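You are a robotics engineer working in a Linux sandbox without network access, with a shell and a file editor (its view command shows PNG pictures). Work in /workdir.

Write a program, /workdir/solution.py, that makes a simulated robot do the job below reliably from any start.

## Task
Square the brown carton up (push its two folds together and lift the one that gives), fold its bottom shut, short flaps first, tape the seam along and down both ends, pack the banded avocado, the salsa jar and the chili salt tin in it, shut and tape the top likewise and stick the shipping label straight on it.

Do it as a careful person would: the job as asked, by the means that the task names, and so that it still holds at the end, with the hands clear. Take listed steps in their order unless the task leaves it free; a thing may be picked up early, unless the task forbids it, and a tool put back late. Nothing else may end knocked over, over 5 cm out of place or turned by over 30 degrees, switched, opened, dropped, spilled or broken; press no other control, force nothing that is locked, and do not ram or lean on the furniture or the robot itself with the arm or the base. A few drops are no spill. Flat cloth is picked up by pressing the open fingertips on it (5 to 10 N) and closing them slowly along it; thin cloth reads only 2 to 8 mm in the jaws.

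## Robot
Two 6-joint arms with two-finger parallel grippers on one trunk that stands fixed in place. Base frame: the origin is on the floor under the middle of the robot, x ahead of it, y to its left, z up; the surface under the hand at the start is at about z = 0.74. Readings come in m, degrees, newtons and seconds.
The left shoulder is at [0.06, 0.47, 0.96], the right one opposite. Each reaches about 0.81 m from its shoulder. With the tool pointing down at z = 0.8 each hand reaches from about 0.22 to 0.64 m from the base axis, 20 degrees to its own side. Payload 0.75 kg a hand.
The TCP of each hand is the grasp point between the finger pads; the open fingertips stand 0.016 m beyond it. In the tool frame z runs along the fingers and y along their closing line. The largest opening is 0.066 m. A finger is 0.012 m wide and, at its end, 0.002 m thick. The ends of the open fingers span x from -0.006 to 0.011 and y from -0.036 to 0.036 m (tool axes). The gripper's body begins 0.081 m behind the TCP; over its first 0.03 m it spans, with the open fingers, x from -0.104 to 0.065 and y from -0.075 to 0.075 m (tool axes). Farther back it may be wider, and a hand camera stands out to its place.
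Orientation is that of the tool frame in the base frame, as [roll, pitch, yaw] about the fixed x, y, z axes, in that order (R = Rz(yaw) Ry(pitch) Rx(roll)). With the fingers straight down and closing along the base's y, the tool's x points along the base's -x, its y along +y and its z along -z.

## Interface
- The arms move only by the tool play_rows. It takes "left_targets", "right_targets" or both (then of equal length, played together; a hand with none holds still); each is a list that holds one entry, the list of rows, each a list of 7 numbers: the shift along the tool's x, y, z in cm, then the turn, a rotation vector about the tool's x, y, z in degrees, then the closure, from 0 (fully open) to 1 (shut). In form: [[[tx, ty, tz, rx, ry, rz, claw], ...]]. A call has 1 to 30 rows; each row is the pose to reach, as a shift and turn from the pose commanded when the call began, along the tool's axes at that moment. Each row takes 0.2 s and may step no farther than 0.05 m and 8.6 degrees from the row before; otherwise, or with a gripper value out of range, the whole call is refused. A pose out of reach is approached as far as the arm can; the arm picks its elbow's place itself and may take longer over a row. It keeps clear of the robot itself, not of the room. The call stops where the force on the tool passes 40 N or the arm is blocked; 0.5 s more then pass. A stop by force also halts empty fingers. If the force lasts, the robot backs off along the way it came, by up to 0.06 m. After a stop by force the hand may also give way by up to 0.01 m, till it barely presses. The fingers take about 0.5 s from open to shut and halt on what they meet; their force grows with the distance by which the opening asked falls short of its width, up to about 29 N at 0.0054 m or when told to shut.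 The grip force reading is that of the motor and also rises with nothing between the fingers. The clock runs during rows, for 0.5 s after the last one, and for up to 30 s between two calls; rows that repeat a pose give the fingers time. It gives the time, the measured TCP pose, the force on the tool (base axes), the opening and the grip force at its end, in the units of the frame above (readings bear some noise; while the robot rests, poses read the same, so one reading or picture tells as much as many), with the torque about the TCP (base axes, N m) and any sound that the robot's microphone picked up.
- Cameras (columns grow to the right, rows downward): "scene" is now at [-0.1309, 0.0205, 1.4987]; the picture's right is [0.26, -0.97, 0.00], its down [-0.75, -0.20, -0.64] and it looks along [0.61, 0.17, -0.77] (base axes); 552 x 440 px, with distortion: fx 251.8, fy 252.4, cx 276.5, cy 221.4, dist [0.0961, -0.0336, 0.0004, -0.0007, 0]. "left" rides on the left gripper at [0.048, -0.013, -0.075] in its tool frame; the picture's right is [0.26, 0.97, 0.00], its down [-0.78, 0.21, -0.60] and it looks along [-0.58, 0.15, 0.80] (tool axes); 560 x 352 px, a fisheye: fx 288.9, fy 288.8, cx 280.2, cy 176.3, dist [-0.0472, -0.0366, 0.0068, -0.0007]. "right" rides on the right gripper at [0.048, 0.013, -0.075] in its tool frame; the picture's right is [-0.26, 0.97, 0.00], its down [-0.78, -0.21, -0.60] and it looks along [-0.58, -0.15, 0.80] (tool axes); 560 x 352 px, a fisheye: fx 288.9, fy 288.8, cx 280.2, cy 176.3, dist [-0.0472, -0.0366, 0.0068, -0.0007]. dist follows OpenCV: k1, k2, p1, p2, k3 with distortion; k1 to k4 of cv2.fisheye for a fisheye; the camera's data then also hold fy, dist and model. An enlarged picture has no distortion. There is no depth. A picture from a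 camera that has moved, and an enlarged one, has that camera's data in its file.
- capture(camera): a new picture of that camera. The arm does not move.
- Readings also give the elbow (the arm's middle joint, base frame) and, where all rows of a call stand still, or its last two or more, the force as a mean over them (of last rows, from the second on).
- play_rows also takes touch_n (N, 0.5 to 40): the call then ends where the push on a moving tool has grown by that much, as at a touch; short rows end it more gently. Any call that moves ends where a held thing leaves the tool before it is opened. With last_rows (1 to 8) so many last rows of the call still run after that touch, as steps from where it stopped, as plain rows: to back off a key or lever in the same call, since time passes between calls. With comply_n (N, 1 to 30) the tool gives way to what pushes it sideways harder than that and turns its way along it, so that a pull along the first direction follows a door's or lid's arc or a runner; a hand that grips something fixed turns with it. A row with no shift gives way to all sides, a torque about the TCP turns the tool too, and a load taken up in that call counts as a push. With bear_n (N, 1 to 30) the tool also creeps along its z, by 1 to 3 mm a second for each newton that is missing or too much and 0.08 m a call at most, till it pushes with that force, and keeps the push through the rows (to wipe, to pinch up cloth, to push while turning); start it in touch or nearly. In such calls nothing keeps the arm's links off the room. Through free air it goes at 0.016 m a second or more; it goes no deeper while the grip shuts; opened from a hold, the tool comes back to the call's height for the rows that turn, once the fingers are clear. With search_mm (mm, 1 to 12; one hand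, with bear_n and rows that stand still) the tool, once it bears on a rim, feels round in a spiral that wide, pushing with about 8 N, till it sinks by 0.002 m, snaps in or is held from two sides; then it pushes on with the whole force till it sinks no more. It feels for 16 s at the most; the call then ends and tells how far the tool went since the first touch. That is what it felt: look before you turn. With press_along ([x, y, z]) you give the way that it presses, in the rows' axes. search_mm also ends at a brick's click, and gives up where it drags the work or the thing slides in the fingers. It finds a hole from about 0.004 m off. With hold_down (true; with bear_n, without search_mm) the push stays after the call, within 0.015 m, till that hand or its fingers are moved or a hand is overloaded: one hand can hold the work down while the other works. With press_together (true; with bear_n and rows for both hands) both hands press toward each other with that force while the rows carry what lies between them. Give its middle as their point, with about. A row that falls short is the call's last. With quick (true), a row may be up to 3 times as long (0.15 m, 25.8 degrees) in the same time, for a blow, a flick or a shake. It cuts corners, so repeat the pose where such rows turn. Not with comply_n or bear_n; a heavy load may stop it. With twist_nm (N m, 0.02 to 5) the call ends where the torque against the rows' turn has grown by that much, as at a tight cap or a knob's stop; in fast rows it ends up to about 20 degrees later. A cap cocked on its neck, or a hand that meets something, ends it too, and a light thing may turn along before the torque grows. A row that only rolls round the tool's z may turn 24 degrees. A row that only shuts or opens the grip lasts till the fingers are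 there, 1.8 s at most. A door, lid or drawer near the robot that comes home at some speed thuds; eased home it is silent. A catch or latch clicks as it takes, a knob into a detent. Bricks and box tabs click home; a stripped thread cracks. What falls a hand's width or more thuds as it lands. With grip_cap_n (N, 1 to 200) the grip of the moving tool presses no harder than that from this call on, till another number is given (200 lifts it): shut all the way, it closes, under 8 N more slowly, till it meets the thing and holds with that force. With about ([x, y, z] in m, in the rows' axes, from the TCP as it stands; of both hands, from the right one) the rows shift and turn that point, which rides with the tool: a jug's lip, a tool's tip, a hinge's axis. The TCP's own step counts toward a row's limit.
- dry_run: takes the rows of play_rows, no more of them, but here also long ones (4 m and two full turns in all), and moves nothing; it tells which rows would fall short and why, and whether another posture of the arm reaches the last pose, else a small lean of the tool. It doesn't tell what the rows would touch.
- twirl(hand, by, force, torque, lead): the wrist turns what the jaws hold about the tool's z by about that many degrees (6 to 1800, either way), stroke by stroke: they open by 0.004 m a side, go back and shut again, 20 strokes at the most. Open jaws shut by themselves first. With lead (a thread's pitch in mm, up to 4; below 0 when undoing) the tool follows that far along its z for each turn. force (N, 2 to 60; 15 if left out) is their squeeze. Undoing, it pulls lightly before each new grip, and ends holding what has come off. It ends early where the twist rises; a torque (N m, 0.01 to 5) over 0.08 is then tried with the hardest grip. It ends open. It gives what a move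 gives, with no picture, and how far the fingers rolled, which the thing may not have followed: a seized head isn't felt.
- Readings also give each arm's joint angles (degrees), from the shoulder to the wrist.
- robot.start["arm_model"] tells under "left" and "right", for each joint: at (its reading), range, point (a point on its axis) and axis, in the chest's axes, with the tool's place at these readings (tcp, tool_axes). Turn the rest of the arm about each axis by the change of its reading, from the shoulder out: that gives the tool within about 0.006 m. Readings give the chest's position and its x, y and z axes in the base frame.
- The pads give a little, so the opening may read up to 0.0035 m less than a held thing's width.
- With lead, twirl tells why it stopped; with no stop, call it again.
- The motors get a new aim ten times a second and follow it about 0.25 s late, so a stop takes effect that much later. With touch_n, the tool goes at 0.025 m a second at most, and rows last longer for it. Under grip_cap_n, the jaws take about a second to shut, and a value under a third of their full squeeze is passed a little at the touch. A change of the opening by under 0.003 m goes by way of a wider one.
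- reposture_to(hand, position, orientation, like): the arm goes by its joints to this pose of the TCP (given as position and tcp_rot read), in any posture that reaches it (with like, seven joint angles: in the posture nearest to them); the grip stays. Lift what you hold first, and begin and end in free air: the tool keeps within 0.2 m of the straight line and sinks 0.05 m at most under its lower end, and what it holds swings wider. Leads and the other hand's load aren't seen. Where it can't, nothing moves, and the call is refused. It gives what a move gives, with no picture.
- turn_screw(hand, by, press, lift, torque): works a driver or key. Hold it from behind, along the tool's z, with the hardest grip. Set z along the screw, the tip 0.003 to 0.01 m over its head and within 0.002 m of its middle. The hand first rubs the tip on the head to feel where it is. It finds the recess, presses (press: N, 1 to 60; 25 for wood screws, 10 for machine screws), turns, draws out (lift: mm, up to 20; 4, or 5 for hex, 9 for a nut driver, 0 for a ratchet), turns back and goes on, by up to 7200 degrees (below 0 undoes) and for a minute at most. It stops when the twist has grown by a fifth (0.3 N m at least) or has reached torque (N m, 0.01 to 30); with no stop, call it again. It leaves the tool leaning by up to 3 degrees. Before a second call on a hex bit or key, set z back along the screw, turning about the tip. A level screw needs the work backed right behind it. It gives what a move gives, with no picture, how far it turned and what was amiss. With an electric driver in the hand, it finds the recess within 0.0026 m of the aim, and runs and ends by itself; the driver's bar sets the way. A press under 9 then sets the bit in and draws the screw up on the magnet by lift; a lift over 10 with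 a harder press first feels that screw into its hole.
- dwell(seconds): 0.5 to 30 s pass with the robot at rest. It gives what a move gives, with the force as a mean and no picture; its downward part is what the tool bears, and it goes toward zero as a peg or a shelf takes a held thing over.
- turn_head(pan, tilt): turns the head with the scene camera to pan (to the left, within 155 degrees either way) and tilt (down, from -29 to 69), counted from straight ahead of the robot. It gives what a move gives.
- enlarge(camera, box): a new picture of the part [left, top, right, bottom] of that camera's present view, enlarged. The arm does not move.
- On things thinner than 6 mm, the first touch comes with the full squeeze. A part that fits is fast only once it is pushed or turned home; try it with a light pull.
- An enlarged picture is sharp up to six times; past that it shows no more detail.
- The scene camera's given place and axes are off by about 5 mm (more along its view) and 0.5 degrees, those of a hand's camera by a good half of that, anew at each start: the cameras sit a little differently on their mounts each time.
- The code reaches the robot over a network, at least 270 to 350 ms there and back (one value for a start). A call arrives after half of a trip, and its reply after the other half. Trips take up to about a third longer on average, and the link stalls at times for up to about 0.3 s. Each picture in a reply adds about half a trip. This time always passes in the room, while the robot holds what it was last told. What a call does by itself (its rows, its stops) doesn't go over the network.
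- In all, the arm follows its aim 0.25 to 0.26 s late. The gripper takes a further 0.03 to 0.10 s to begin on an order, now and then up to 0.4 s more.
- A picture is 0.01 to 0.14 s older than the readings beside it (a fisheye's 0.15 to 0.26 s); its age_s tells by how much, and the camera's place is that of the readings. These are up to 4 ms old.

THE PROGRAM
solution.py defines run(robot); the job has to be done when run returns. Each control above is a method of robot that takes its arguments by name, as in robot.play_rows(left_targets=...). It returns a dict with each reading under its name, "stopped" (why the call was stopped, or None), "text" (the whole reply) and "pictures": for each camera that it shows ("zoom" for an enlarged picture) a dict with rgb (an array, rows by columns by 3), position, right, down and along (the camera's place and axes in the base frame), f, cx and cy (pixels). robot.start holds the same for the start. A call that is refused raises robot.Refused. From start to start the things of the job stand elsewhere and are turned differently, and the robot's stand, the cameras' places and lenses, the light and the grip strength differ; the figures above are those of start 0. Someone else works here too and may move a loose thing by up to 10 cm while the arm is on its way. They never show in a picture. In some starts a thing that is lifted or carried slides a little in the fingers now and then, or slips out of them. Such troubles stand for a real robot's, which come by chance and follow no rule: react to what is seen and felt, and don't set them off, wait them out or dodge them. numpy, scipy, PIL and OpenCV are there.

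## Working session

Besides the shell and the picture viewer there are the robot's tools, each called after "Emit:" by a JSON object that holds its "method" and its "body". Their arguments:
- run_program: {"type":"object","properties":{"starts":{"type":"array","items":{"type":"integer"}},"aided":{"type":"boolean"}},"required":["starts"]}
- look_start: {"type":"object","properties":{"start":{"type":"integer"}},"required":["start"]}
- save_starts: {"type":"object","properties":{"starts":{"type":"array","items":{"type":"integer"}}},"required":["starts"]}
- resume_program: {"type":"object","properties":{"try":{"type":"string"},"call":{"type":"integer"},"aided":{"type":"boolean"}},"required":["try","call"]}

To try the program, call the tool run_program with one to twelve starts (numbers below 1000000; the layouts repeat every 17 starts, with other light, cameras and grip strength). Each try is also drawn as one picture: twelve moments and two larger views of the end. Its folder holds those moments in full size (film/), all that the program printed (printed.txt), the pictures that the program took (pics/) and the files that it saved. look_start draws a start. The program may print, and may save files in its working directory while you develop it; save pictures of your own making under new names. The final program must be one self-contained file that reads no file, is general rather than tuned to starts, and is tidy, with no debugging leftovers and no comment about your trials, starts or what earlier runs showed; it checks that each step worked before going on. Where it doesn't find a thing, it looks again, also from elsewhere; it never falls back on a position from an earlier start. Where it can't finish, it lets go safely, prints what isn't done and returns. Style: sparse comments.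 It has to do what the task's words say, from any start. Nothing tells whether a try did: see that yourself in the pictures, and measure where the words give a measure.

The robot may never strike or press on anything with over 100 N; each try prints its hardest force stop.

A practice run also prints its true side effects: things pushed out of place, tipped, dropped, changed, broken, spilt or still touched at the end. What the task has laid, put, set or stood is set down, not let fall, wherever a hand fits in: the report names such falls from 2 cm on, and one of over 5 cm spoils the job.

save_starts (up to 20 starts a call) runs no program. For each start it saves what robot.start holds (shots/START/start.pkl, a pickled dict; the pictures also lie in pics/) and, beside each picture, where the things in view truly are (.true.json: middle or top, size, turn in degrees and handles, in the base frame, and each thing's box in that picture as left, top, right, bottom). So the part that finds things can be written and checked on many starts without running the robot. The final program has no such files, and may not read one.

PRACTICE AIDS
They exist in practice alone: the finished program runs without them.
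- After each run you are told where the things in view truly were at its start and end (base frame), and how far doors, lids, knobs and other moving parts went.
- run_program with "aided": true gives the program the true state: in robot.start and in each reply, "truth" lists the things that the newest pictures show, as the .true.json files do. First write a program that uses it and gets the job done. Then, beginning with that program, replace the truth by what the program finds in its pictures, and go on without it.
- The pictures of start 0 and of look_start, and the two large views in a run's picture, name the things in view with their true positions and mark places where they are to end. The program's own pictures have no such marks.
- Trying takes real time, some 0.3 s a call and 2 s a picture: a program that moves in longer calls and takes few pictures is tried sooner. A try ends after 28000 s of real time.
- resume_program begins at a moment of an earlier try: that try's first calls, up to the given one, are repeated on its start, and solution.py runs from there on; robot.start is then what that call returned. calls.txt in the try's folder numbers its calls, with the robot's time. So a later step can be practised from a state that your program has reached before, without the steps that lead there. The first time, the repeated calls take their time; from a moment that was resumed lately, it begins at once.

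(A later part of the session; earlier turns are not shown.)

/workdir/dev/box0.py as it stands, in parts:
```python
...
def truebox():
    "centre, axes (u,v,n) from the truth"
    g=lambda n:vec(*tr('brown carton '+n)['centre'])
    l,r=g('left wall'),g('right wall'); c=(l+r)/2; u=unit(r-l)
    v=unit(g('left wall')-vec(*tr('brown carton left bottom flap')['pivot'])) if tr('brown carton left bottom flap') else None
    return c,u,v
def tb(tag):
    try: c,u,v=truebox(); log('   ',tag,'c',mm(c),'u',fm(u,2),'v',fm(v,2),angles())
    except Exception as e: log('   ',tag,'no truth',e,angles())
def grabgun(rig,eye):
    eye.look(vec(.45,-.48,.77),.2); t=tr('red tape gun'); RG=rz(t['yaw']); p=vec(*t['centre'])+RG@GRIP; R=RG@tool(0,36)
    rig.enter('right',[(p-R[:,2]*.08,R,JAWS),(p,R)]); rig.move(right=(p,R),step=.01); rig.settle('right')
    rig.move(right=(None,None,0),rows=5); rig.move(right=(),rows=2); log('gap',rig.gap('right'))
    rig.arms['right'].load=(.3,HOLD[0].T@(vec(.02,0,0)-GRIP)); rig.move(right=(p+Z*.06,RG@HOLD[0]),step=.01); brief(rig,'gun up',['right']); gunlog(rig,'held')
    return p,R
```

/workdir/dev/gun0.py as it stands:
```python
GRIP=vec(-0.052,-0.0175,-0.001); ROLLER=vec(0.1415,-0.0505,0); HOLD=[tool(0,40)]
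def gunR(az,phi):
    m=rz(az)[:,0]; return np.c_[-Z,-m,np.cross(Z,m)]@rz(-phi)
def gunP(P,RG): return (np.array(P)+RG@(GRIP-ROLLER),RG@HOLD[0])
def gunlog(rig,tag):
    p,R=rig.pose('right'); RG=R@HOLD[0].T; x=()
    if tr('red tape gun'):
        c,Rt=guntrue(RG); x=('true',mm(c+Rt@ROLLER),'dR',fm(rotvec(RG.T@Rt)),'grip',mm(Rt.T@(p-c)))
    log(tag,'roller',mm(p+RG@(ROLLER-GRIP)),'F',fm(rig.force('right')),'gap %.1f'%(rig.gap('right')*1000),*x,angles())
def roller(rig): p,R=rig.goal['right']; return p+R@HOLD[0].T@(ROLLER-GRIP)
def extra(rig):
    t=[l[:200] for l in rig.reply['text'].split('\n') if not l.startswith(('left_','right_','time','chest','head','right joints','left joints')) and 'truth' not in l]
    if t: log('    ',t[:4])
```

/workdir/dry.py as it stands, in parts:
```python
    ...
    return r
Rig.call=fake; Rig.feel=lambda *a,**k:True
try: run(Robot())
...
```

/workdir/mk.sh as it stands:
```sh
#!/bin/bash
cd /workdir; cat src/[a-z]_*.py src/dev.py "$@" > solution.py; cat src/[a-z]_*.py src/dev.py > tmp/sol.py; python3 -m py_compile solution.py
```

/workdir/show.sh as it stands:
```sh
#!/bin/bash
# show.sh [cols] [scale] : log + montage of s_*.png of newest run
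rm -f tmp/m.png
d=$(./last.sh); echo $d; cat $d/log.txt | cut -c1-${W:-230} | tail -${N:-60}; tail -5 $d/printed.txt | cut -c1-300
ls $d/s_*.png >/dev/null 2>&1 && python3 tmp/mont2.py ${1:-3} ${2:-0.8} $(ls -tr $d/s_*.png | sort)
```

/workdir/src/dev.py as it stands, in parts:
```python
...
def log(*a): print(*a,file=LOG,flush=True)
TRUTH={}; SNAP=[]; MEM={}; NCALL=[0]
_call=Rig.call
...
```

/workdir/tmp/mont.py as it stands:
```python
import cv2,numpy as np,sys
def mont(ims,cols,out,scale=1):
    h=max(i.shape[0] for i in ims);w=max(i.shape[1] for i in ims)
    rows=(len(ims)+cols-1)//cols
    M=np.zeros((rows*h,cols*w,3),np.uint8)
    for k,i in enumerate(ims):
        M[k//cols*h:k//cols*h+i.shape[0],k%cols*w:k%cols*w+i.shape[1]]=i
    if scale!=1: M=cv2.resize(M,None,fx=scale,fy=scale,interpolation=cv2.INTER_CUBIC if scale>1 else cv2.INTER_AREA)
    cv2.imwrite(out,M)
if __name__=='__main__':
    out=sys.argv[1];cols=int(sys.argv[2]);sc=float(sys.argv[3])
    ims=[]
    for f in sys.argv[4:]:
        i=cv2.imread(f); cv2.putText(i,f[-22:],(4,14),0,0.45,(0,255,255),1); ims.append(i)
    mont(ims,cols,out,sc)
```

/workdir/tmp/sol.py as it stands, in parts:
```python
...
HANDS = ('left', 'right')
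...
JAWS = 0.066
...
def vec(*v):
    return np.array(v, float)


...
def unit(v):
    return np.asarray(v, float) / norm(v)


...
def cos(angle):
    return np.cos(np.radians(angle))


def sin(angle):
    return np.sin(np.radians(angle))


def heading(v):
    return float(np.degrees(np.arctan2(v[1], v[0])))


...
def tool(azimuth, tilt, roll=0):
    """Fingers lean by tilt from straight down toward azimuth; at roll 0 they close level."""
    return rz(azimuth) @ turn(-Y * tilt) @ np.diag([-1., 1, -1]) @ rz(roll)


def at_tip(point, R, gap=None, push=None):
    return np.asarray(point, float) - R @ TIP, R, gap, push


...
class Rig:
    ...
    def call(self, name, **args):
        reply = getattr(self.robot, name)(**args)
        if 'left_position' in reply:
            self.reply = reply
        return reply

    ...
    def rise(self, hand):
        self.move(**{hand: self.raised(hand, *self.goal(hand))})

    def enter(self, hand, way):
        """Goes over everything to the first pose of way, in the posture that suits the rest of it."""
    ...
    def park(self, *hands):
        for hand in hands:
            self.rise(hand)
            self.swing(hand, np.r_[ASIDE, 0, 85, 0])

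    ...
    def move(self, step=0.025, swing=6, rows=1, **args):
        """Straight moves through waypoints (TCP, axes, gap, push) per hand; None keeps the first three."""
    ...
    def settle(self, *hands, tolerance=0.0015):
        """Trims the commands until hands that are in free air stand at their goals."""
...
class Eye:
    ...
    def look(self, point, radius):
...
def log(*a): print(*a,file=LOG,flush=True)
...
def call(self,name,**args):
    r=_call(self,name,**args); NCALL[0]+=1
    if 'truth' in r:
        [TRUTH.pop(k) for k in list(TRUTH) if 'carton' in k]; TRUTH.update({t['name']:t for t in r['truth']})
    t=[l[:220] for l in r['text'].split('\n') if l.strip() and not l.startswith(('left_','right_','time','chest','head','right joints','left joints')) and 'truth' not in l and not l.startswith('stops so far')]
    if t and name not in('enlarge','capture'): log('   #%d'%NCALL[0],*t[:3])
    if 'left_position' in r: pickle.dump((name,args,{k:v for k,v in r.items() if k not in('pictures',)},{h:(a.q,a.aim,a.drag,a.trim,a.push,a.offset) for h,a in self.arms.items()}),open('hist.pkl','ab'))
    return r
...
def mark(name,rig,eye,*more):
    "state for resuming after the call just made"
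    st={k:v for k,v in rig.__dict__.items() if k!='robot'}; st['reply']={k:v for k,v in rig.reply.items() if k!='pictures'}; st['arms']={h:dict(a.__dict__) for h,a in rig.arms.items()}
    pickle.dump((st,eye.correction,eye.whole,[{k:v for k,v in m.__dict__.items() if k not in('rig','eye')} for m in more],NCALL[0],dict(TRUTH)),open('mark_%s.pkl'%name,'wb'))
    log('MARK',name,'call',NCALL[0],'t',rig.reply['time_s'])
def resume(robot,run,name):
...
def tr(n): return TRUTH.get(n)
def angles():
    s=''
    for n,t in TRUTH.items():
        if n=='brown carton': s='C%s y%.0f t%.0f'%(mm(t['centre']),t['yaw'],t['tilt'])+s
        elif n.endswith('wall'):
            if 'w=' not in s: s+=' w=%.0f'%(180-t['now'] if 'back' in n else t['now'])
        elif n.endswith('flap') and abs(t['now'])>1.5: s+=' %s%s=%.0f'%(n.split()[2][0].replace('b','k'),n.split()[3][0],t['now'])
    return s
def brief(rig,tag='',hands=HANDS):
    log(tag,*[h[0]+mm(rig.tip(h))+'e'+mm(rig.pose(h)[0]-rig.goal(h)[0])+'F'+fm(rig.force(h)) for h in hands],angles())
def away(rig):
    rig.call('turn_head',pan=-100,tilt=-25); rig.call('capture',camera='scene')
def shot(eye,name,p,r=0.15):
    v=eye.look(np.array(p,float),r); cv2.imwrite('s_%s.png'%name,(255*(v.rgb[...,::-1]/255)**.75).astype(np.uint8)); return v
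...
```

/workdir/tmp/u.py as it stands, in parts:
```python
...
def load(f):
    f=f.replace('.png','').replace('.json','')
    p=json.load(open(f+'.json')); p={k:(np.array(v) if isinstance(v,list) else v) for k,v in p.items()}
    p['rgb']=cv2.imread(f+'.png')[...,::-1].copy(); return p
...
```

```bash
cd /workdir; cat dev/t.py; cat last.sh; ls runs | tail -20; cat runs/043_start0/log.txt | cut -c1-220 | tail -60; cat runs/041_start0/log.txt | cut -c1-220 | tail -40
```

```text
def run(robot):
    rig,eye,_=resume(robot,'039_start0','short'); c=vec(.40,-.145,.9); eye.look(c,.3)
    H={}; I={}
    for h in HANDS:
        t=tr('brown carton %s bottom flap'%h); H[h]=vec(*t['pivot']); I[h]=unit(np.cross(t['axis'],Z))
    def pose(h,a,back=0,F=0):
        d=I[h]*sin(a)+Z*cos(a); n=-I[h]*cos(a)+Z*sin(a); r=.042
        return at_tip(H[h]+d*r+n*(.006+back),tool(heading(I[h]),np.interp(a,(70,135),(40,25)),55 if h=='right' else -55),0,-n*F)
    for h in HANDS: rig.enter(h,[pose(h,70,.02)]+[pose(h,a) for a in(90,135)])
    for hold in (30,30):
        rig.move(**{h:[pose(h,x,0,4) for x in np.linspace(70,137,5)] for h in HANDS},step=.008); eye.look(c,.3); brief(rig,'at')
        rig.call('dwell',seconds=hold)
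        rig.move(**{h:[pose(h,x,.003) for x in np.linspace(135,70,5)] for h in HANDS},step=.008); log('      back',hold,angles())
    for h in HANDS: rig.rise(h)
    eye.look(c,.3); log(angles()); mark('short',rig,eye)
    AZ={'left':-50,'right':108}
    for h,n in zip(HANDS,('front','back')):
        t=tr('brown carton %s bottom flap'%n); H[h]=vec(*t['pivot']); I[h]=unit(np.cross(t['axis'],Z))
    def pose(h,a,back=0,F=0):
        d=I[h]*sin(a)+Z*cos(a); n=-I[h]*cos(a)+Z*sin(a); r=np.interp(a,(0,90),(.058,.045))
        return at_tip(H[h]+d*r+n*(.006+back),tool(AZ[h],np.interp(a,(0,90),(58,48))),0,-n*F)
    for h in HANDS: rig.enter(h,[pose(h,-5,.025)]+[pose(h,a) for a in(0,45,90)])
    for a0,a in((0,30),(30,50),(50,70),(70,90)):
        rig.move(**{h:[pose(h,x,0,4) for x in np.linspace(a0,a,3)] for h in HANDS},step=.008); eye.look(c,.3); brief(rig,'at %d'%a)
        if tr('brown carton front bottom flap')['now']<a-35: return
    shot(eye,'a',c,.2); rig.call('dwell',seconds=30)
    rig.move(**{h:[pose(h,x,.003) for x in np.linspace(90,40,4)] for h in HANDS},step=.008)
    rig.park('right'); rig.rise('left'); shot(eye,'b',c,.2); tb('rest'); c,u,v=truebox(); top=c+Z*.055; mark('long',rig,eye)
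    R=tool(heading(u),45); rig.enter('left',[at_tip(top-u*.05+Z*.05,R,JAWS),at_tip(top-u*.05,R)])
    rig.move(left=at_tip(top-u*.05+Z*.005,R,JAWS,-Z*10),step=.006); shot(eye,'c',c,.2); brief(rig,'hold')
    G=grabgun(rig,eye); pickle.dump(G,open('G.pkl','wb')); mark('gun',rig,eye)
    away(rig)
#!/bin/bash
ls -d /workdir/runs/* | tail -1
030_start2
030_start3
030_start4
030_start5
030_start6
030_start7
030_start8
031_start0
032_start0
033_start0
034_start0
035_start0
036_start3
037_start0
038_start0
039_start0
040_start0
041_start0
042_start0
043_start0
at l(402,-78,889)e(3,-2,7)F(-7,7,6) r(408,-211,887)e(2,3,6)F(-6,1,10) C(333,-144,861) y-88 t90 rb=131 lb=130 w=87 kb=-4
      back 30 C(332,-144,861) y-88 t90 lb=81 rb=79 w=87 kb=-4
at l(402,-79,888)e(3,-2,7)F(-6,5,5) r(408,-210,887)e(1,4,5)F(-8,-0,14) C(333,-144,861) y-88 t90 rb=131 lb=130 w=87 kb=-4
      back 30 C(332,-143,861) y-88 t90 rb=79 lb=81 w=87 kb=-4
C(332,-143,861) y-88 t90 lb=81 rb=79 kb=-4 w=87
MARK short call 170 t 357.3
at 30 l(336,-150,961)e(-17,-7,-0)F(-10,11,2) r(461,-150,963)e(6,-4,2)F(19,4,3) C(324,-146,861) y-93 t90 kb=15 fb=14 rb=80 lb=81 w=90
at 50 l(333,-158,950)e(-33,-16,0)F(-12,13,3) r(457,-154,959)e(15,-9,9)F(22,4,7) C(322,-147,861) y-94 t90 fb=17 kb=19 rb=80 w=90 lb=81 ft=2
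at 70 l(327,-165,934)e(-47,-22,0)F(-14,12,4) r(457,-160,950)e(23,-14,16)F(22,5,10) C(320,-147,861) y-93 t90 fb=18 kb=20 rb=81 w=90 lb=81 ft=3
at 30 l(329,-154,962)e(-23,-11,1)F(-12,13,1) r(463,-154,964)e(9,-7,2)F(23,4,2) C(322,-147,861) y-95 t90 kb=11 fb=9 rb=73 w=90 lb=81 ft=2
at 50 l(324,-162,950)e(-42,-19,1)F(-14,13,4) r(459,-157,963)e(18,-11,13)F(22,5,10) C(320,-151,861) y-95 t90 fb=7 kb=14 rb=73 w=91 lb=81 ft=2
at 70 l(320,-167,935)e(-53,-24,1)F(-18,18,6) r(457,-159,960)e(24,-12,26)F(24,4,19) C(318,-151,861) y-95 t90 fb=7 kb=14 rb=74 w=91 lb=82 ft=4
at 90 l(319,-170,930)e(-57,-27,12)F(-18,16,13) r(462,-165,938)e(31,-18,20)F(21,1,22) C(318,-151,861) y-96 t90 kb=15 fb=8 w=91 rb=74 lb=82 ft=4
    rest c (426,-150,861) u (-0.04,-1.00,0.00) v (0.00,0.00,-1.00) C(354,-145,861) y-92 t90 lb=81 rb=73 kb=6 w=89
hold l(425,-95,899)e(-2,4,-22)F(1,-2,5) r(292,-471,1063)e(-2,-1,0)F(3,-1,-1) C(354,-145,861) y-92 t90 lb=113 w=89 kb=6 rb=73
gap 0.0218
gun up r(415,-442,811)e(-1,-1,-2)F(8,3,-12) C(354,-145,861) y-92 t90 lb=118 w=89 kb=6 rb=73
held roller (569,-551,826) F (8,3,-12) gap 21.8 true (569,-550,822) dR (-1,0,1) grip (-51,-16,2) C(354,-145,861) y-92 t90 lb=118 w=89 kb=6 rb=73
MARK gun call 192 t 357.0
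```

```bash
cd /workdir; ls start0 start0/pics; python3 -c "
import json
d=json.load(open('shots/0/pics/000_scene.true.json')) if __import__('os').path.exists('shots/0/pics/000_scene.true.json') else None
for t in (d if isinstance(d,list) else d.get('things',d)): print(t)
"; ls tmp
```

```text
start0:
pics

start0/pics:
000_left.json
000_left.png
000_right.json
000_right.png
000_scene.json
000_scene.png
{'name': 'brown carton', 'centre': [0.363, -0.065, 0.742], 'size': [0.2, 0.101, 0.004], 'yaw': -89.0, 'tilt': 0, 'foot_top_z': [0.74, 0.743]}
{'name': 'banded avocado', 'centre': [0.316, 0.183, 0.772], 'size': [0.083, 0.054, 0.054], 'yaw': -86.0, 'tilt': 0, 'foot_top_z': [0.745, 0.799], 'box': [253, 238, 277, 255]}
{'name': 'brown carton inside', 'top': [0.318, -0.066, 0.813], 'size': [0.188, 0.128], 'yaw': -89.0}
{'name': 'salsa jar', 'centre': [0.383, 0.24, 0.778], 'size': [0.052, 0.052, 0.066], 'yaw': -86.0, 'tilt': 0, 'foot_top_z': [0.745, 0.811], 'box': [248, 218, 263, 238]}
{'name': 'chili salt tin', 'centre': [0.388, 0.15, 0.761], 'size': [0.048, 0.048, 0.032], 'yaw': -86.0, 'tilt': 0, 'foot_top_z': [0.745, 0.777], 'box': [273, 227, 286, 242]}
{'name': 'shipping label', 'centre': [0.534, 0.18, 0.815], 'size': [0.076, 0.114, 0.0], 'yaw': -113.0, 'tilt': 0, 'foot_top_z': [0.814, 0.816], 'box': [264, 182, 298, 208]}
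{'name': 'brown carton left wall', 'centre': [0.362, -0.035, 0.748], 'moves': 'turns', 'axis': [-1.0, -0.02, 0.0], 'pivot': [0.363, -0.105, 0.749], 'now': 2.0, 'shut_open': [90.0, 0.0], 'box': [306, 239, 351, 270]}
{'name': 'brown carton left bottom flap', 'centre': [0.279, -0.037, 0.748], 'handles': [[0.253, -0.06, 0.749]], 'moves': 'turns', 'axis': [0.02, -1.0, 0.03], 'pivot': [0.315, -0.036, 0.748], 'now': 0.0, 'shut_open': [90.0, 0.0], 'box': [304, 262, 349, 291]}
{'name': 'brown carton front bottom flap', 'centre': [0.276, -0.067, 0.742], 'handles': [[0.248, -0.036, 0.742]], 'moves': 'turns', 'axis': [-0.02, 1.0, 0.0], 'pivot': [0.312, -0.067, 0.742], 'now': 0.0, 'shut_open': [90.0, 0.0], 'box': [304, 272, 367, 297]}
{'name': 'brown carton left top flap', 'centre': [0.444, -0.033, 0.748], 'handles': [[0.472, -0.033, 0.748]], 'moves': 'turns', 'axis': [-0.02, 1.0, -0.03], 'pivot': [0.409, -0.034, 0.748], 'now': 0.0, 'shut_open': [90.0, 0.0], 'box': [312, 224, 351, 247]}
{'name': 'brown carton front top flap', 'centre': [0.449, -0.063, 0.742], 'handles': [[0.476, -0.063, 0.742]], 'moves': 'turns', 'axis': [0.02, -1.0, 0.0], 'pivot': [0.413, -0.064, 0.742], 'now': 0.0, 'shut_open': [90.0, 0.0], 'box': [316, 224, 353, 246]}
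{'name': 'brown carton back wall', 'centre': [0.366, -0.205, 0.751], 'moves': 'turns', 'axis': [-1.0, -0.02, 0.0], 'pivot': [0.368, -0.305, 0.749], 'now': 178.0, 'shut_open': [90.0, 0.0], 'box': [349, 245, 416, 287]}
{'name': 'brown carton back bottom flap', 'centre': [0.279, -0.207, 0.751], 'handles': [[0.253, -0.24, 0.751]], 'moves': 'turns', 'axis': [0.02, -1.0, 0.0], 'pivot': [0.315, -0.206, 0.751], 'now': 0.0, 'shut_open': [90.0, 0.0], 'box': [349, 272, 418, 309]}
{'name': 'brown carton back top flap', 'centre': [0.452, -0.203, 0.751], 'handles': [[0.479, -0.203, 0.751]], 'moves': 'turns', 'axis': [-0.02, 1.0, 0.0], 'pivot': [0.416, -0.204, 0.751], 'now': 0.0, 'shut_open': [90.0, 0.0], 'box': [352, 230, 412, 258]}
{'name': 'goods tray', 'centre': [0.352, 0.193, 0.746], 'size': [0.2, 0.16, 0.013], 'yaw': -86.0, 'tilt': 0, 'foot_top_z': [0.74, 0.753], 'box': [233, 221, 296, 267]}
{'name': 'label feeder', 'centre': [0.558, 0.17, 0.777], 'size': [0.12, 0.118, 0.075], 'yaw': -113.0, 'tilt': 0, 'foot_top_z': [0.74, 0.815], 'box': [266, 178, 306, 218]}
a.png
b.png
c1.py
c2.py
c3.py
c4.py
design.py
fiterr.py
g1.py
g2.py
g2h.py
g3.py
g4.py
g5.py
g6.py
h1.py
k.py
lay.png
lay.py
mont.py
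mont2.py
ov.py
s1.py
sol.py
tt.py
u.py
```

View /workdir/start0/pics/000_scene.png

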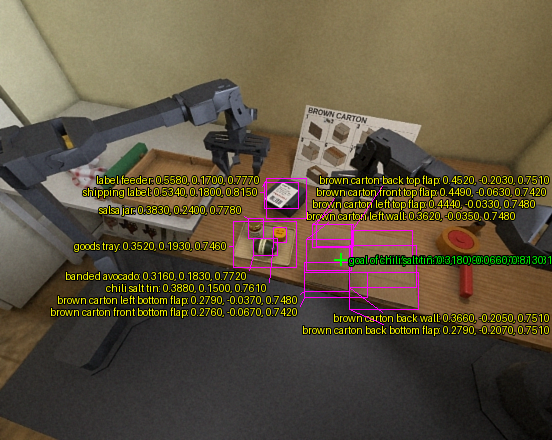

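```bash
cd /workdir; cat tmp/mont2.py; ls runs/041_start0 runs/043_start0 runs/039_start0; python3 tmp/mont2.py 3 0.9 runs/041_start0/s_*.png
```

```text
import sys,cv2,numpy as np,os
c=int(sys.argv[1]); k=float(sys.argv[2]); ims=[]
for f in sys.argv[3:]:
    im=cv2.imread(f); s=k*min(552/im.shape[1],443/im.shape[0]); im=cv2.resize(im,None,fx=s,fy=s,interpolation=cv2.INTER_AREA)
    o=np.zeros((int(443*k)+1,int(552*k)+1,3),np.uint8); o[:im.shape[0],:im.shape[1]]=im
    cv2.putText(o,os.path.basename(f)[2:-4],(4,16),0,.55,(0,255,255),2); ims.append(o)
c=min(c,len(ims))
while len(ims)%c: ims.append(ims[0]*0)
cv2.imwrite('/workdir/tmp/m.png',np.vstack([np.hstack(ims[i:i+c]) for i in range(0,len(ims),c)]))
runs/039_start0:
calls.txt
film
film.png
hist.pkl
log.txt
mark_short.pkl
pics
printed.txt
s_190.png
s_215.png
s_235.png
s_z.png
solution.py

runs/041_start0:
G.pkl
calls.txt
film
film.png
hist.pkl
log.txt
mark_gun.pkl
pics
printed.txt
s_a.png
s_b.png
s_c.png
solution.py

runs/043_start0:
calls.txt
film
film.png
hist.pkl
log.txt
mark_short.pkl
pics
printed.txt
solution.py
```

View /workdir/tmp/m.png

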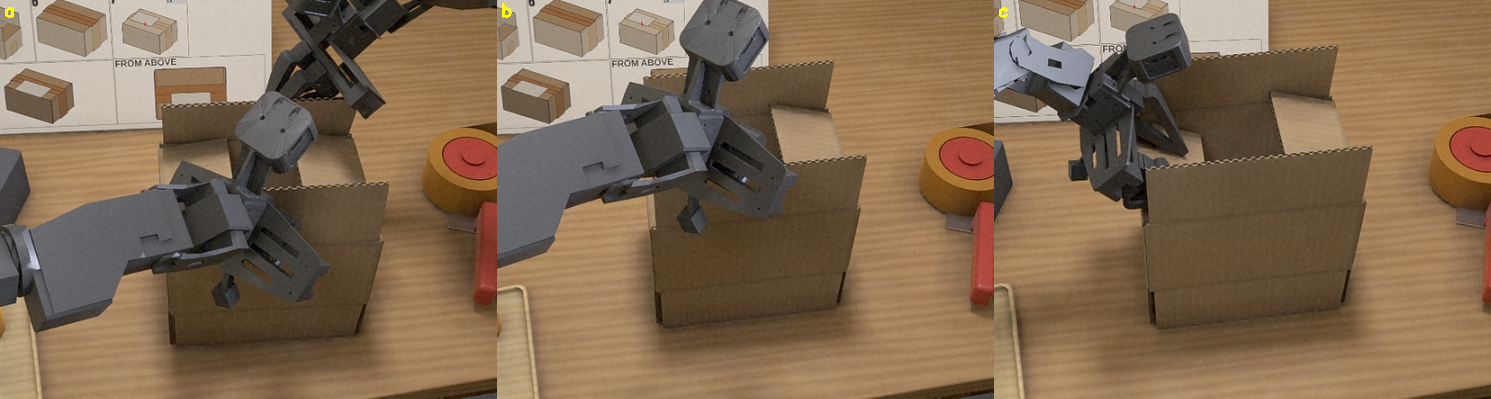

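View /workdir/tmp/lay.png

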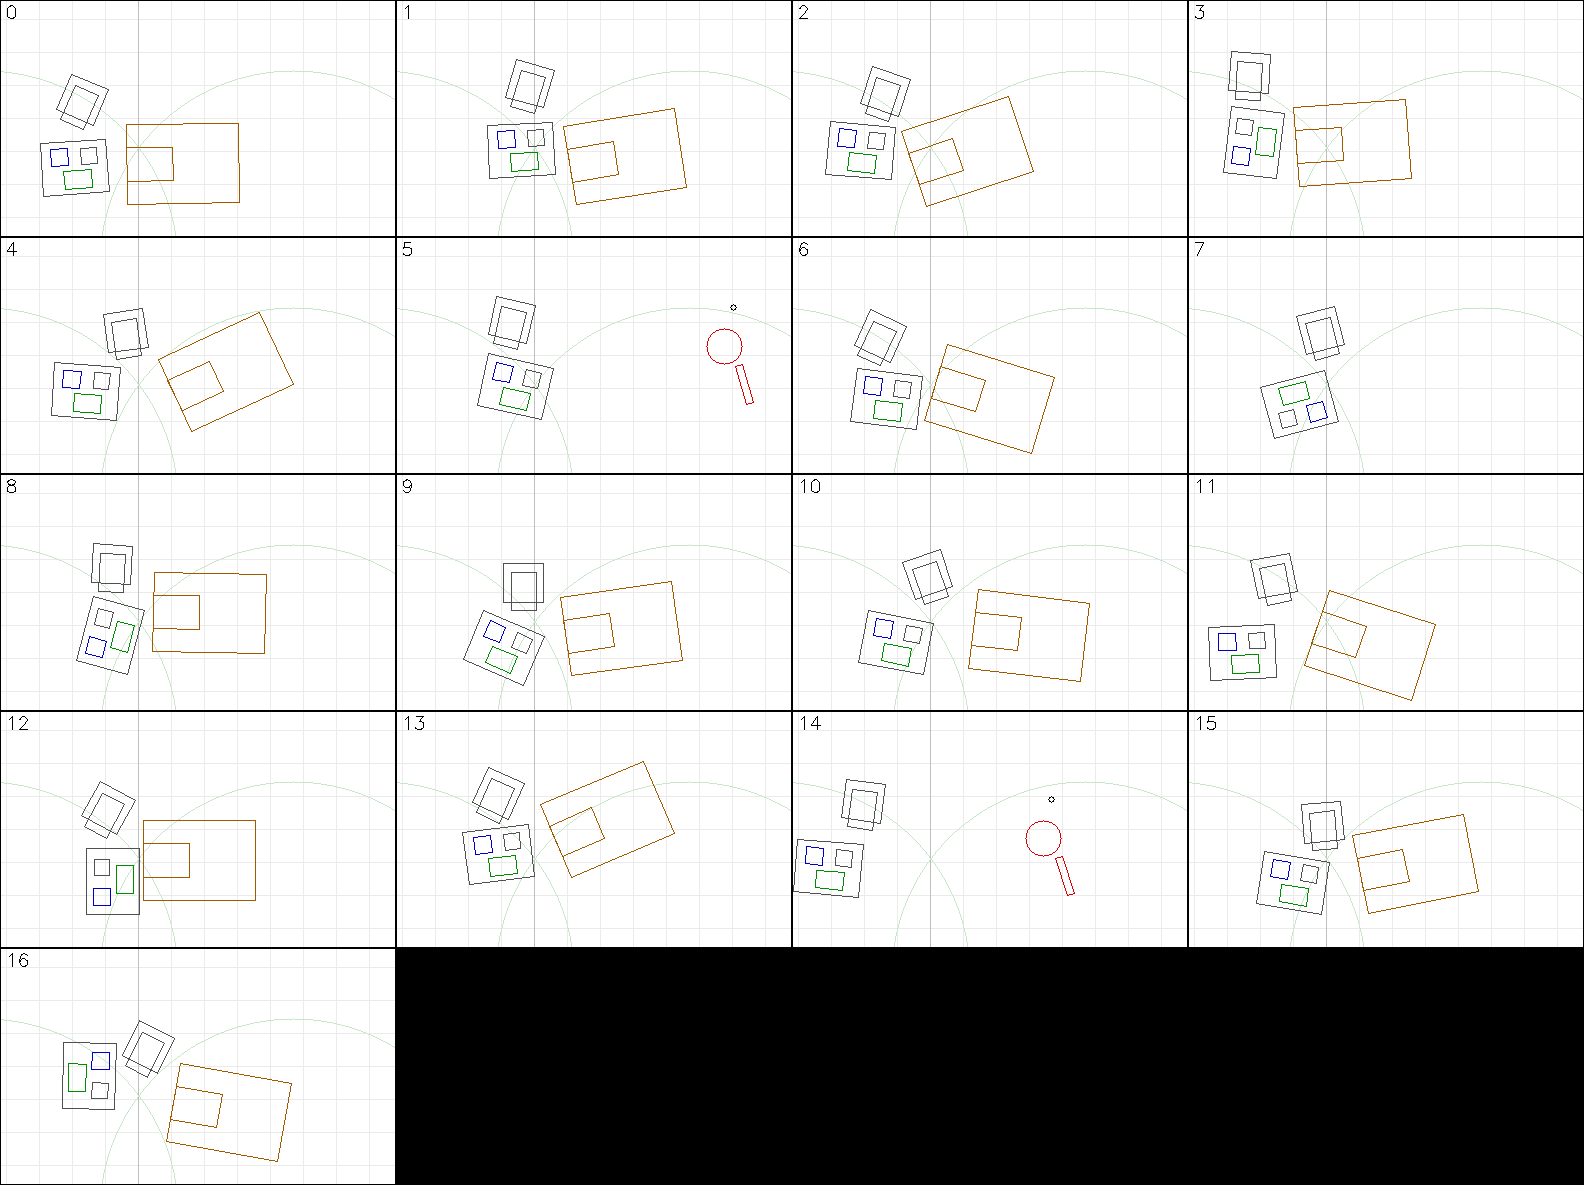

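```bash
cd /workdir; cat tmp/lay.py | head -40; cat tmp/u.py
```

```text
import json,glob,cv2,numpy as np,sys
sys.path.insert(0,'dev')
from lib0 import Rz
S=330
def px(p): return (int((0.42-p[1])*S),int((0.86-p[0])*S))
ims=[]
for s in range(17):
    T={}
    for f in glob.glob(f'shots/{s}/pics/*.true.json'):
        for t in json.load(open(f))['things']: T[t['name']]=t
    im=np.full((int(.72*S),int(1.2*S),3),255,np.uint8)
    def box(c,sz,yaw,col,off=(0,0)):
        R=Rz(yaw)[:2,:2]; P=[np.array(c[:2])+R@(np.array([a*sz[0]/2,b*sz[1]/2])+off) for a,b in((1,1),(1,-1),(-1,-1),(-1,1))]
        cv2.polylines(im,[np.array([px(p) for p in P])],True,col,1)
    for x in np.arange(.2,.85,.1): cv2.line(im,px((x,1)),px((x,-1)),(235,235,235))
    for y in np.arange(-.7,.45,.1): cv2.line(im,px((0,y)),px((1,y)),(235,235,235) if abs(y)>.01 else (190,190,190))
    for sy in(.47,-.47): cv2.circle(im,px((.06,sy)),int(.59*S),(200,230,200))
    for n,t in T.items():
        if n=='brown carton': box(t['centre'],(.34,.24),t['yaw'],(0,90,160),(.07,0)); box(t['centre'],(.14,.101),t['yaw'],(0,90,160),(-.03,0))
        elif 'carton' in n and 'size' not in t or 'inside' in n: continue
        elif 'gun' in n:
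            R=Rz(t['yaw'])[:2,:2]; c=np.array(t['centre'][:2])
            cv2.circle(im,px(c+R@[.0335,.0075]),int(.055*S),(0,0,220)); cv2.circle(im,px(c+R@[.1415,-.0505]),int(.012*S),(0,0,0)); box(c,(.12,.022),t['yaw'],(0,0,220),(-.093,-.0175))
        elif 'size' in t: box(t['centre'],t['size'],t['yaw'],(0,140,0) if 'avo' in n else (200,0,0) if 'jar' in n else (80,80,80))
    cv2.putText(im,str(s),(5,18),0,.6,(0,0,0)); cv2.rectangle(im,(0,0),(im.shape[1]-1,im.shape[0]-1),(0,0,0))
    ims.append(im)
while len(ims)%4: ims.append(ims[0]*0)
cv2.imwrite('tmp/lay.png',np.vstack([np.hstack(ims[i:i+4]) for i in range(0,len(ims),4)]))
print(T.keys())
import sys,json,cv2,numpy as np,glob
sys.path.insert(0,'/workdir/dev'); sys.path.insert(0,'/workdir/tmp')
from lib0 import *
from mont import mont
def load(f):
    f=f.replace('.png','').replace('.json','')
    p=json.load(open(f+'.json')); p={k:(np.array(v) if isinstance(v,list) else v) for k,v in p.items()}
    p['rgb']=cv2.imread(f+'.png')[...,::-1].copy(); return p
def rect(p,o,ex,ey,xr,yr,res=0.0005,grid=0.01):
    xs=np.arange(xr[0],xr[1],res); ys=np.arange(yr[1],yr[0],-res)
    X,Y=np.meshgrid(xs,ys)
    P=np.array(o)+X.reshape(-1,1)*ex+Y.reshape(-1,1)*ey
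    uv=project(p,P).astype(np.float32).reshape(*X.shape,2)
    im=cv2.remap(p['rgb'][...,::-1].copy(),uv[...,0],uv[...,1],cv2.INTER_CUBIC)
    if grid:
        ov=im.copy()
        for x in np.arange(np.ceil(xr[0]/grid),xr[1]/grid):
            u=int(round((x*grid-xr[0])/res)); cv2.line(ov,(u,0),(u,im.shape[0]),(255,255,0) if x%5==0 else (200,200,200),1)
            if x%2==0: cv2.putText(im,'%d'%round(x*grid*1000),(u-10,12),0,0.35,(0,255,255))
        for y in np.arange(np.ceil(yr[0]/grid),yr[1]/grid):
            v=int(round((yr[1]-y*grid)/res)); cv2.line(ov,(0,v),(im.shape[1],v),(255,255,0) if y%5==0 else (200,200,200),1)
            if y%2==0: cv2.putText(im,'%d'%round(y*grid*1000),(2,v+4),0,0.35,(0,255,255))
        im=cv2.addWeighted(im,0.8,ov,0.2,0)
    return im
def gam(im,g=0.6): return (255*(im/255.)**g).astype(np.uint8)
```

```bash
cd /workdir; cat > dev/t.py <<'EOF'
def run(robot):
    rig,eye,_=resume(robot,'039_start0','short'); c=vec(.40,-.145,.9); eye.look(c,.3)
    H={}; I={}
    for h,n in zip(HANDS,('front','back')):
        t=tr('brown carton %s bottom flap'%n); H[h]=vec(*t['pivot']); I[h]=unit(np.cross(t['axis'],Z))
    c=(H['left']+H['right'])/2; n=I['left']; u=np.cross(n,Z); log(c,n,u)
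    AZ={'left':-50,'right':108}
    def pose(h,a,back=0,F=0):
        d=I[h]*sin(a)+Z*cos(a); m=-I[h]*cos(a)+Z*sin(a); r=np.interp(a,(0,90),(.055,.045))
        return at_tip(H[h]+d*r+m*(.006+back)+u*(-.05 if h=='left' else .03),tool(AZ[h],np.interp(a,(0,90),(58,48))),0,-m*F)
    R=tool(heading(n),0); p=c+n*.022
    rig.enter('right',[at_tip(p+Z*.05,R,.062),at_tip(p-Z*.014,R)]); rig.settle('right'); rig.move(right=at_tip(p-Z*.014,R,None,-Z*3),step=.01); eye.look(c,.3); brief(rig,'shorts')
    h='left'; rig.enter(h,[pose(h,-5,.025)]+[pose(h,a) for a in(0,45,90)])
    for a0,a in((0,30),(30,60),(60,90)):
        rig.move(left=[pose(h,x,0,2) for x in np.linspace(a0,a,3)],step=.008); eye.look(c,.3); brief(rig,'at %d'%a)
    shot(eye,'a',c,.2)
    if tr('brown carton front bottom flap')['now']<60: return
    rig.rise('right'); eye.look(c,.3); log(angles())
    h='right'; rig.enter(h,[pose(h,-5,.025)]+[pose(h,a) for a in(0,45,90)])
    for a0,a in((0,30),(30,60),(60,90)):
        rig.move(right=[pose(h,x,0,2) for x in np.linspace(a0,a,3)],step=.008); eye.look(c,.3); brief(rig,'at %d'%a)
    rig.move(**{h:pose(h,92,0,8) for h in HANDS}); shot(eye,'b',c,.2); brief(rig,'press'); rig.call('dwell',seconds=10)
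    rig.move(**{h:[pose(h,x,.003) for x in np.linspace(90,40,4)] for h in HANDS},step=.008)
    rig.park('right'); rig.rise('left'); shot(eye,'c',c,.2); tb('rest'); c,u,v=truebox(); top=c+Z*.055; mark('long',rig,eye)
    R=tool(heading(u),45); rig.enter('left',[at_tip(top-u*.06+Z*.06,R,JAWS),at_tip(top-u*.06,R)])
    rig.move(left=at_tip(top-u*.06+Z*.003,R,JAWS,-Z*12),step=.006); shot(eye,'d',c,.2); brief(rig,'hold')
    G=grabgun(rig,eye); pickle.dump(G,open('G.pkl','wb')); mark('gun',rig,eye)
    away(rig)
EOF
./mk.sh dev/gun0.py dev/box0.py dev/t.py; python3 dry.py
```

```text
calls 170
```

```bash
cd /workdir; sed -i "s/^Rig.call=fake;/DRY=True; Rig.call=fake;/" dry.py; sed -i "s/^TRUTH={}; SNAP/DRY=False; TRUTH={}; SNAP/" src/dev.py; sed -i "s/\['now'\]<60: return/['now']<60 and not DRY: return/" dev/t.py; ./mk.sh dev/gun0.py dev/box0.py dev/t.py; python3 dry.py
```

```text
calls 208
```

Emit:
{"method": "resume_program", "body": {"try": "039_start0", "call": 152, "aided": true}}

```text
start 0: the program ran to its end; ended at 297 s after 18 calls; force stops 0; side effects: gk carton left bottom is still touched; gk carton front bottom is still touched; gk carton right bottom is still touched; picture: runs/044_start0/film.png
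truly, at the start (base frame, m): brown carton middle [0.363, -0.065, 0.742], turned -89.0 degrees; banded avocado middle [0.316, 0.183, 0.772], turned -86.0 degrees; brown carton inside top [0.318, -0.066, 0.813], turned -89.0 degrees; salsa jar middle [0.383, 0.24, 0.778], turned -86.0 degrees; chili salt tin middle [0.388, 0.15, 0.761], turned -86.0 degrees; shipping label middle [0.534, 0.18, 0.815], turned -113.0 degrees; brown carton left wall middle [0.362, -0.035, 0.748], turned to 2.0 degrees (shut 90.0, open 0.0); brown carton left bottom flap middle [0.279, -0.037, 0.748], turned to 0.0 degrees (shut 90.0, open 0.0); brown carton front bottom flap middle [0.276, -0.067, 0.742], turned to 0.0 degrees (shut 90.0, open 0.0); brown carton left top flap middle [0.444, -0.033, 0.748], turned to 0.0 degrees (shut 90.0, open 0.0); brown carton front top flap middle [0.449, -0.063, 0.742], turned to 0.0 degrees (shut 90.0, open 0.0); brown carton back wall middle [0.366, -0.205, 0.751], turned to 178.0 degrees (shut 90.0, open 0.0); brown carton back bottom flap middle [0.279, -0.207, 0.751], turned to 0.0 degrees (shut 90.0, open 0.0); brown carton back top flap middle [0.452, -0.203, 0.751], turned to 0.0 degrees (shut 90.0, open 0.0); goods tray middle [0.352, 0.193, 0.746], turned -86.0 degrees; label feeder middle [0.558, 0.17, 0.777], turned -113.0 degrees
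truly, at the end (base frame, m): brown carton middle [0.355, -0.139, 0.861], turned -106.0 degrees; banded avocado middle [0.316, 0.183, 0.772], turned -86.0 degrees; brown carton inside top [0.424, -0.159, 0.906], turned -106.0 degrees; salsa jar middle [0.383, 0.24, 0.778], turned -86.0 degrees; chili salt tin middle [0.388, 0.15, 0.761], turned -86.0 degrees; shipping label middle [0.534, 0.18, 0.815], turned -113.0 degrees; brown carton front bottom flap middle [0.356, -0.139, 0.948], turned to 1.7 degrees (shut 90.0, open 0.0); brown carton left bottom flap middle [0.443, -0.092, 0.896], turned to 109.7 degrees (shut 90.0, open 0.0); brown carton right bottom flap middle [0.405, -0.221, 0.907], turned to 92.5 degrees (shut 90.0, open 0.0); brown carton back wall middle [0.493, -0.176, 0.861], turned to 89.3 degrees (shut 90.0, open 0.0); brown carton back bottom flap middle [0.496, -0.177, 0.948], turned to -4.5 degrees (shut 90.0, open 0.0); brown carton left wall middle [0.452, -0.06, 0.861], turned to 90.7 degrees (shut 90.0, open 0.0); brown carton right wall middle [0.396, -0.256, 0.861], turned to 90.7 degrees (shut 90.0, open 0.0); brown carton back top flap middle [0.491, -0.176, 0.775], turned to 3.3 degrees (shut 90.0, open 0.0); brown carton front top flap middle [0.355, -0.139, 0.775], turned to 0.5 degrees (shut 90.0, open 0.0); brown carton left top flap middle [0.452, -0.06, 0.779], turned to 0.0 degrees (shut 90.0, open 0.0)
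truly, parts that move: brown carton left wall turns from 90 (shut) to 0 (open) degrees: 2 at the start, 2 to 90.7 on the way, 90.7 at the end; brown carton left bottom flap turns from 90 (shut) to 0 (open) degrees: 0 at the start, 0 to 109.7 on the way, 109.7 at the end; brown carton front bottom flap turns from 90 (shut) to 0 (open) degrees: 0 at the start, -0.4 to 3.9 on the way, 1.7 at the end; brown carton left top flap turns from 90 (shut) to 0 (open) degrees: 0 at the start, 0 to 0 on the way, 0 at the end; brown carton front top flap turns from 90 (shut) to 0 (open) degrees: 0 at the start, 0 to 0.5 on the way, 0.5 at the end; brown carton back wall turns from 90 (shut) to 0 (open) degrees: 178 at the start, 89.3 to 178 on the way, 89.3 at the end; brown carton back bottom flap turns from 90 (shut) to 0 (open) degrees: 0 at the start, -4.5 to 0 on the way, -4.5 at the end; brown carton back top flap turns from 90 (shut) to 0 (open) degrees: 0 at the start, 0 to 3.3 on the way, 3.3 at the end
```

```bash
cd /workdir; ./show.sh 2 0.9
```

```text
/workdir/runs/044_start0
[ 0.403 -0.145  0.912] [ 0.9996  0.03   -0.    ] [ 0.03   -0.9996  0.    ]
shorts l(378,-47,1016)e(-0,-0,1)F(2,-3,-3) r(424,-145,896)e(-1,-0,-2)F(3,1,6) C(330,-148,861) y-89 t90 kb=-4 lb=106 w=87 rb=96
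at 30 l(350,-94,958)e(-1,-1,-1)F(-6,10,0) r(425,-148,893)e(0,-3,-5)F(0,-0,5) C(341,-144,861) y-97 t90 lb=108 fb=4 w=89 kb=-4 rb=96
at 60 l(363,-94,938)e(-5,-2,-4)F(-6,10,0) r(426,-148,893)e(1,-4,-6)F(0,-1,4) C(352,-139,861) y-104 t90 fb=3 lb=109 rb=93 w=90 kb=-4
at 90 l(366,-95,913)e(-8,-2,-5)F(-6,10,1) r(426,-148,892)e(1,-4,-6)F(-0,-1,3) C(355,-139,861) y-106 t90 fb=2 lb=110 rb=92 w=91 kb=-4
```

View /workdir/tmp/m.png

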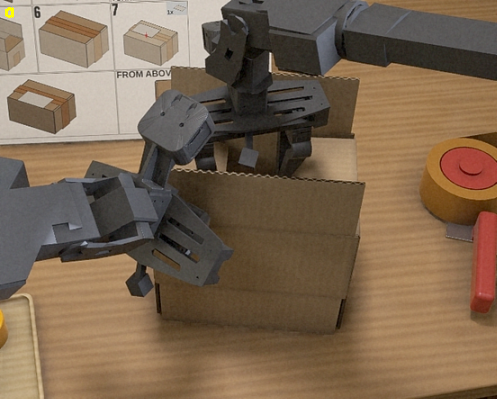

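```bash
cd /workdir; python3 - <<'EOF'
s=open('dev/t.py').read()
a=s.index("    AZ={"); b=s.index("    rig.park('right'); rig.rise")
s=s[:a]+'''    AZ={'left':-25,'right':125}
    def pose(h,a,back=0,F=0):
        d=I[h]*sin(a)+Z*cos(a); m=-I[h]*cos(a)+Z*sin(a); R=tool(AZ[h],np.interp(a,(60,90),(62,55)))
        return (H[h]+d*np.interp(a,(60,90),(.07,.05))+m*.0035+Z*back+u*(-.04 if h=='left' else .055)-R@vec(.0115,0,.001),R,0,-Z*F)
    R=tool(heading(-n),3,180); p=c+n*.03
    rig.enter('right',[at_tip(p+Z*.05,R,.062),at_tip(p-Z*.01,R)]); rig.settle('right'); rig.move(right=at_tip(p-Z*.01,R,None,-Z*3),step=.01); eye.look(c,.3); brief(rig,'shorts')
    h='left'; rig.enter(h,[pose(h,-3,.02)]+[pose(h,a) for a in(0,45,90)])
    for a0,a in((-3,0),(0,15),(15,30),(30,45),(45,65)):
        rig.move(left=[pose(h,x,0,6) for x in np.linspace(a0,a,3)],step=.008); eye.look(c,.3); brief(rig,'at %d'%a)
    shot(eye,'a',c,.2)
    if tr('brown carton front bottom flap')['now']<50 and not DRY: return
    rig.rise('right'); rig.move(left=[pose(h,x,0,8) for x in (75,90)],step=.008); eye.look(c,.3); log(angles())
    h='right'; rig.enter(h,[pose(h,-3,.02)]+[pose(h,a) for a in(0,45,90)])
    for a0,a in((-3,30),(30,60),(60,90)):
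        rig.move(right=[pose(h,x,0,6) for x in np.linspace(a0,a,4)],step=.008); eye.look(c,.3); brief(rig,'at %d'%a)
    rig.move(**{h:pose(h,92,0,12) for h in HANDS}); shot(eye,'b',c,.2); brief(rig,'press'); rig.call('dwell',seconds=10)
    rig.move(**{h:[pose(h,x,.01) for x in np.linspace(90,40,4)] for h in HANDS},step=.008)
'''+s[b:]
open('dev/t.py','w').write(s)
EOF
./mk.sh dev/gun0.py dev/box0.py dev/t.py; python3 dry.py
```

```text
calls 213
```

Emit:
{"method": "resume_program", "body": {"try": "039_start0", "call": 152, "aided": true}}

```text
start 0: the program ran to its end; ended at 388 s after 65 calls; force stops 0; side effects: gk carton is still touched; gk carton left bottom is still touched; gk carton front bottom is still touched; gk gun is still touched; picture: runs/045_start0/film.png
truly, at the start (base frame, m): brown carton middle [0.363, -0.065, 0.742], turned -89.0 degrees; banded avocado middle [0.316, 0.183, 0.772], turned -86.0 degrees; brown carton inside top [0.318, -0.066, 0.813], turned -89.0 degrees; salsa jar middle [0.383, 0.24, 0.778], turned -86.0 degrees; chili salt tin middle [0.388, 0.15, 0.761], turned -86.0 degrees; shipping label middle [0.534, 0.18, 0.815], turned -113.0 degrees; brown carton left wall middle [0.362, -0.035, 0.748], turned to 2.0 degrees (shut 90.0, open 0.0); brown carton left bottom flap middle [0.279, -0.037, 0.748], turned to 0.0 degrees (shut 90.0, open 0.0); brown carton front bottom flap middle [0.276, -0.067, 0.742], turned to 0.0 degrees (shut 90.0, open 0.0); brown carton left top flap middle [0.444, -0.033, 0.748], turned to 0.0 degrees (shut 90.0, open 0.0); brown carton front top flap middle [0.449, -0.063, 0.742], turned to 0.0 degrees (shut 90.0, open 0.0); brown carton back wall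 middle [0.366, -0.205, 0.751], turned to 178.0 degrees (shut 90.0, open 0.0); brown carton back bottom flap middle [0.279, -0.207, 0.751], turned to 0.0 degrees (shut 90.0, open 0.0); brown carton back top flap middle [0.452, -0.203, 0.751], turned to 0.0 degrees (shut 90.0, open 0.0); goods tray middle [0.352, 0.193, 0.746], turned -86.0 degrees; label feeder middle [0.558, 0.17, 0.777], turned -113.0 degrees
truly, at the end (base frame, m): brown carton middle [0.307, -0.116, 0.861], turned -118.0 degrees; brown carton inside top [0.37, -0.149, 0.906], turned -118.0 degrees; brown carton left bottom flap middle [0.398, -0.092, 0.907], turned to 91.9 degrees (shut 90.0, open 0.0); brown carton front bottom flap middle [0.332, -0.129, 0.934], turned to 52.5 degrees (shut 90.0, open 0.0); brown carton left wall middle [0.416, -0.061, 0.861], turned to 87.5 degrees (shut 90.0, open 0.0); red tape gun middle [0.464, -0.446, 0.829], turned -24.0 degrees; brown carton back bottom flap middle [0.429, -0.186, 0.947], turned to 4.1 degrees (shut 90.0, open 0.0); brown carton right bottom flap middle [0.339, -0.211, 0.911], turned to 85.1 degrees (shut 90.0, open 0.0); brown carton back wall middle [0.431, -0.187, 0.861], turned to 92.5 degrees (shut 90.0, open 0.0); brown carton left top flap middle [0.416, -0.061, 0.779], turned to 0.0 degrees (shut 90.0, open 0.0); brown carton front top flap middle [0.305, -0.115, 0.775], turned to -2.7 degrees (shut 90.0, open 0.0); brown carton right wall middle [0.322, -0.242, 0.861], turned to 87.5 degrees (shut 90.0, open 0.0); brown carton right top flap middle [0.321, -0.242, 0.779], turned to 0.0 degrees (shut 90.0, open 0.0); carton leaflet middle [0.775, -0.037, 0.873], turned -96.0 degrees
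truly, parts that move: brown carton left wall turns from 90 (shut) to 0 (open) degrees: 2 at the start, 2 to 88.1 on the way, 87.5 at the end; brown carton left bottom flap turns from 90 (shut) to 0 (open) degrees: 0 at the start, 0 to 102.4 on the way, 91.9 at the end; brown carton front bottom flap turns from 90 (shut) to 0 (open) degrees: 0 at the start, -1 to 90.5 on the way, 52.5 at the end; brown carton left top flap turns from 90 (shut) to 0 (open) degrees: 0 at the start, 0 to 0 on the way, 0 at the end; brown carton front top flap turns from 90 (shut) to 0 (open) degrees: 0 at the start, -2.8 to 10.1 on the way, -2.7 at the end; brown carton back wall turns from 90 (shut) to 0 (open) degrees: 178 at the start, 91.9 to 178 on the way, 92.5 at the end; brown carton back bottom flap turns from 90 (shut) to 0 (open) degrees: 0 at the start, -4.5 to 16.3 on the way, 4.1 at the end; brown carton back top flap turns from 90 (shut) to 0 (open) degrees: 0 at the start, 0 to 0 on the way, 0 at the end
```

```bash
cd /workdir; ./show.sh 4 0.7
```

```text
/workdir/runs/045_start0
[ 0.403 -0.145  0.912] [ 0.9996  0.03   -0.    ] [ 0.03   -0.9996  0.    ]
shorts l(379,-47,1016)e(0,-0,2)F(3,-2,-3) r(431,-142,904)e(-2,2,2)F(3,2,6) C(331,-146,861) y-88 t90 kb=-4 w=87 lb=99 rb=88
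at 0 l(341,-114,987)e(-1,-3,5)F(-2,9,10) r(430,-143,901)e(-3,1,-1)F(0,0,3) C(330,-147,861) y-88 t90 kb=-4 w=87 lb=101 rb=90
at 15 l(357,-114,985)e(-3,-3,5)F(-4,10,8) r(430,-142,901)e(-3,2,-1)F(0,1,3) C(330,-147,861) y-88 t90 kb=-4 fb=12 w=87 lb=102 rb=90
at 30 l(374,-114,980)e(-4,-4,6)F(-2,1,10) r(430,-143,900)e(-3,1,-2)F(0,-0,3) C(331,-148,861) y-89 t90 kb=-4 fb=26 w=88 lb=102 rb=90
at 45 l(390,-114,969)e(-2,-4,5)F(-1,3,10) r(430,-143,900)e(-3,1,-2)F(-2,-0,4) C(330,-148,861) y-88 t90 kb=-4 fb=43 w=87 lb=102 rb=90
at 65 l(406,-111,942)e(2,-1,-1)F(0,5,6) r(428,-141,900)e(-5,4,-2)F(-2,0,4) C(327,-147,861) y-87 t90 lb=102 kb=-4 fb=70 w=87 rb=91 ft=4
C(318,-145,861) y-86 t90 lb=91 fb=90 kb=-4 w=87 rb=90 ft=4
at 30 l(392,-113,915)e(-3,-3,2)F(-3,5,12) r(442,-197,966)e(7,-9,-8)F(19,2,0) C(306,-145,861) y-90 t90 lb=91 fb=90 kb=14 w=87 rb=90 ft=9
at 60 l(379,-120,915)e(-16,-10,2)F(-5,4,11) r(419,-198,948)e(11,-10,-1)F(19,2,5) C(287,-140,860) y-100 t90 lb=91 kb=16 fb=90 w=88 rb=90 ft=10
at 90 l(381,-119,913)e(-14,-9,-0)F(-3,1,10) r(423,-198,907)e(5,-9,-6)F(-6,-5,2) C(282,-132,861) y-104 t90 lb=93 kb=4 fb=90 w=88 rb=90 ft=6
press l(381,-119,913)e(-14,-9,1)F(-3,2,18) r(422,-201,896)e(5,-12,-15)F(5,-1,4) C(282,-132,861) y-104 t90 lb=93 kb=4 w=88 fb=90 rb=91 ft=6
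    rest c (343,-143,861) u (-0.35,-0.94,0.00) v (0.00,0.00,-1.00) C(277,-115,861) y-111 t90 kb=4 fb=52 lb=89 rb=85 w=88
MARK long call 198 t 349.7
hold l(366,-84,916)e(2,3,-3)F(-3,6,17) r(293,-470,1062)e(-2,-0,-0)F(3,0,1) C(306,-115,861) y-118 t90 lb=92 fb=53 w=88 kb=4 rb=85 ft=-3
gap 0.0218
gun up r(414,-441,812)e(-2,1,-1)F(8,1,-12) C(306,-116,861) y-118 t90 lb=92 fb=52 w=88 kb=4 rb=85 ft=-3
held roller (569,-548,828) F (8,1,-12) gap 21.8 true (574,-549,833) dR (-1,-1,1) grip (-56,-16,-2) C(306,-116,861) y-118 t90 lb=92 fb=52 w=88 kb=4 rb=85 ft=-3
MARK gun call 215 t 384.5
```

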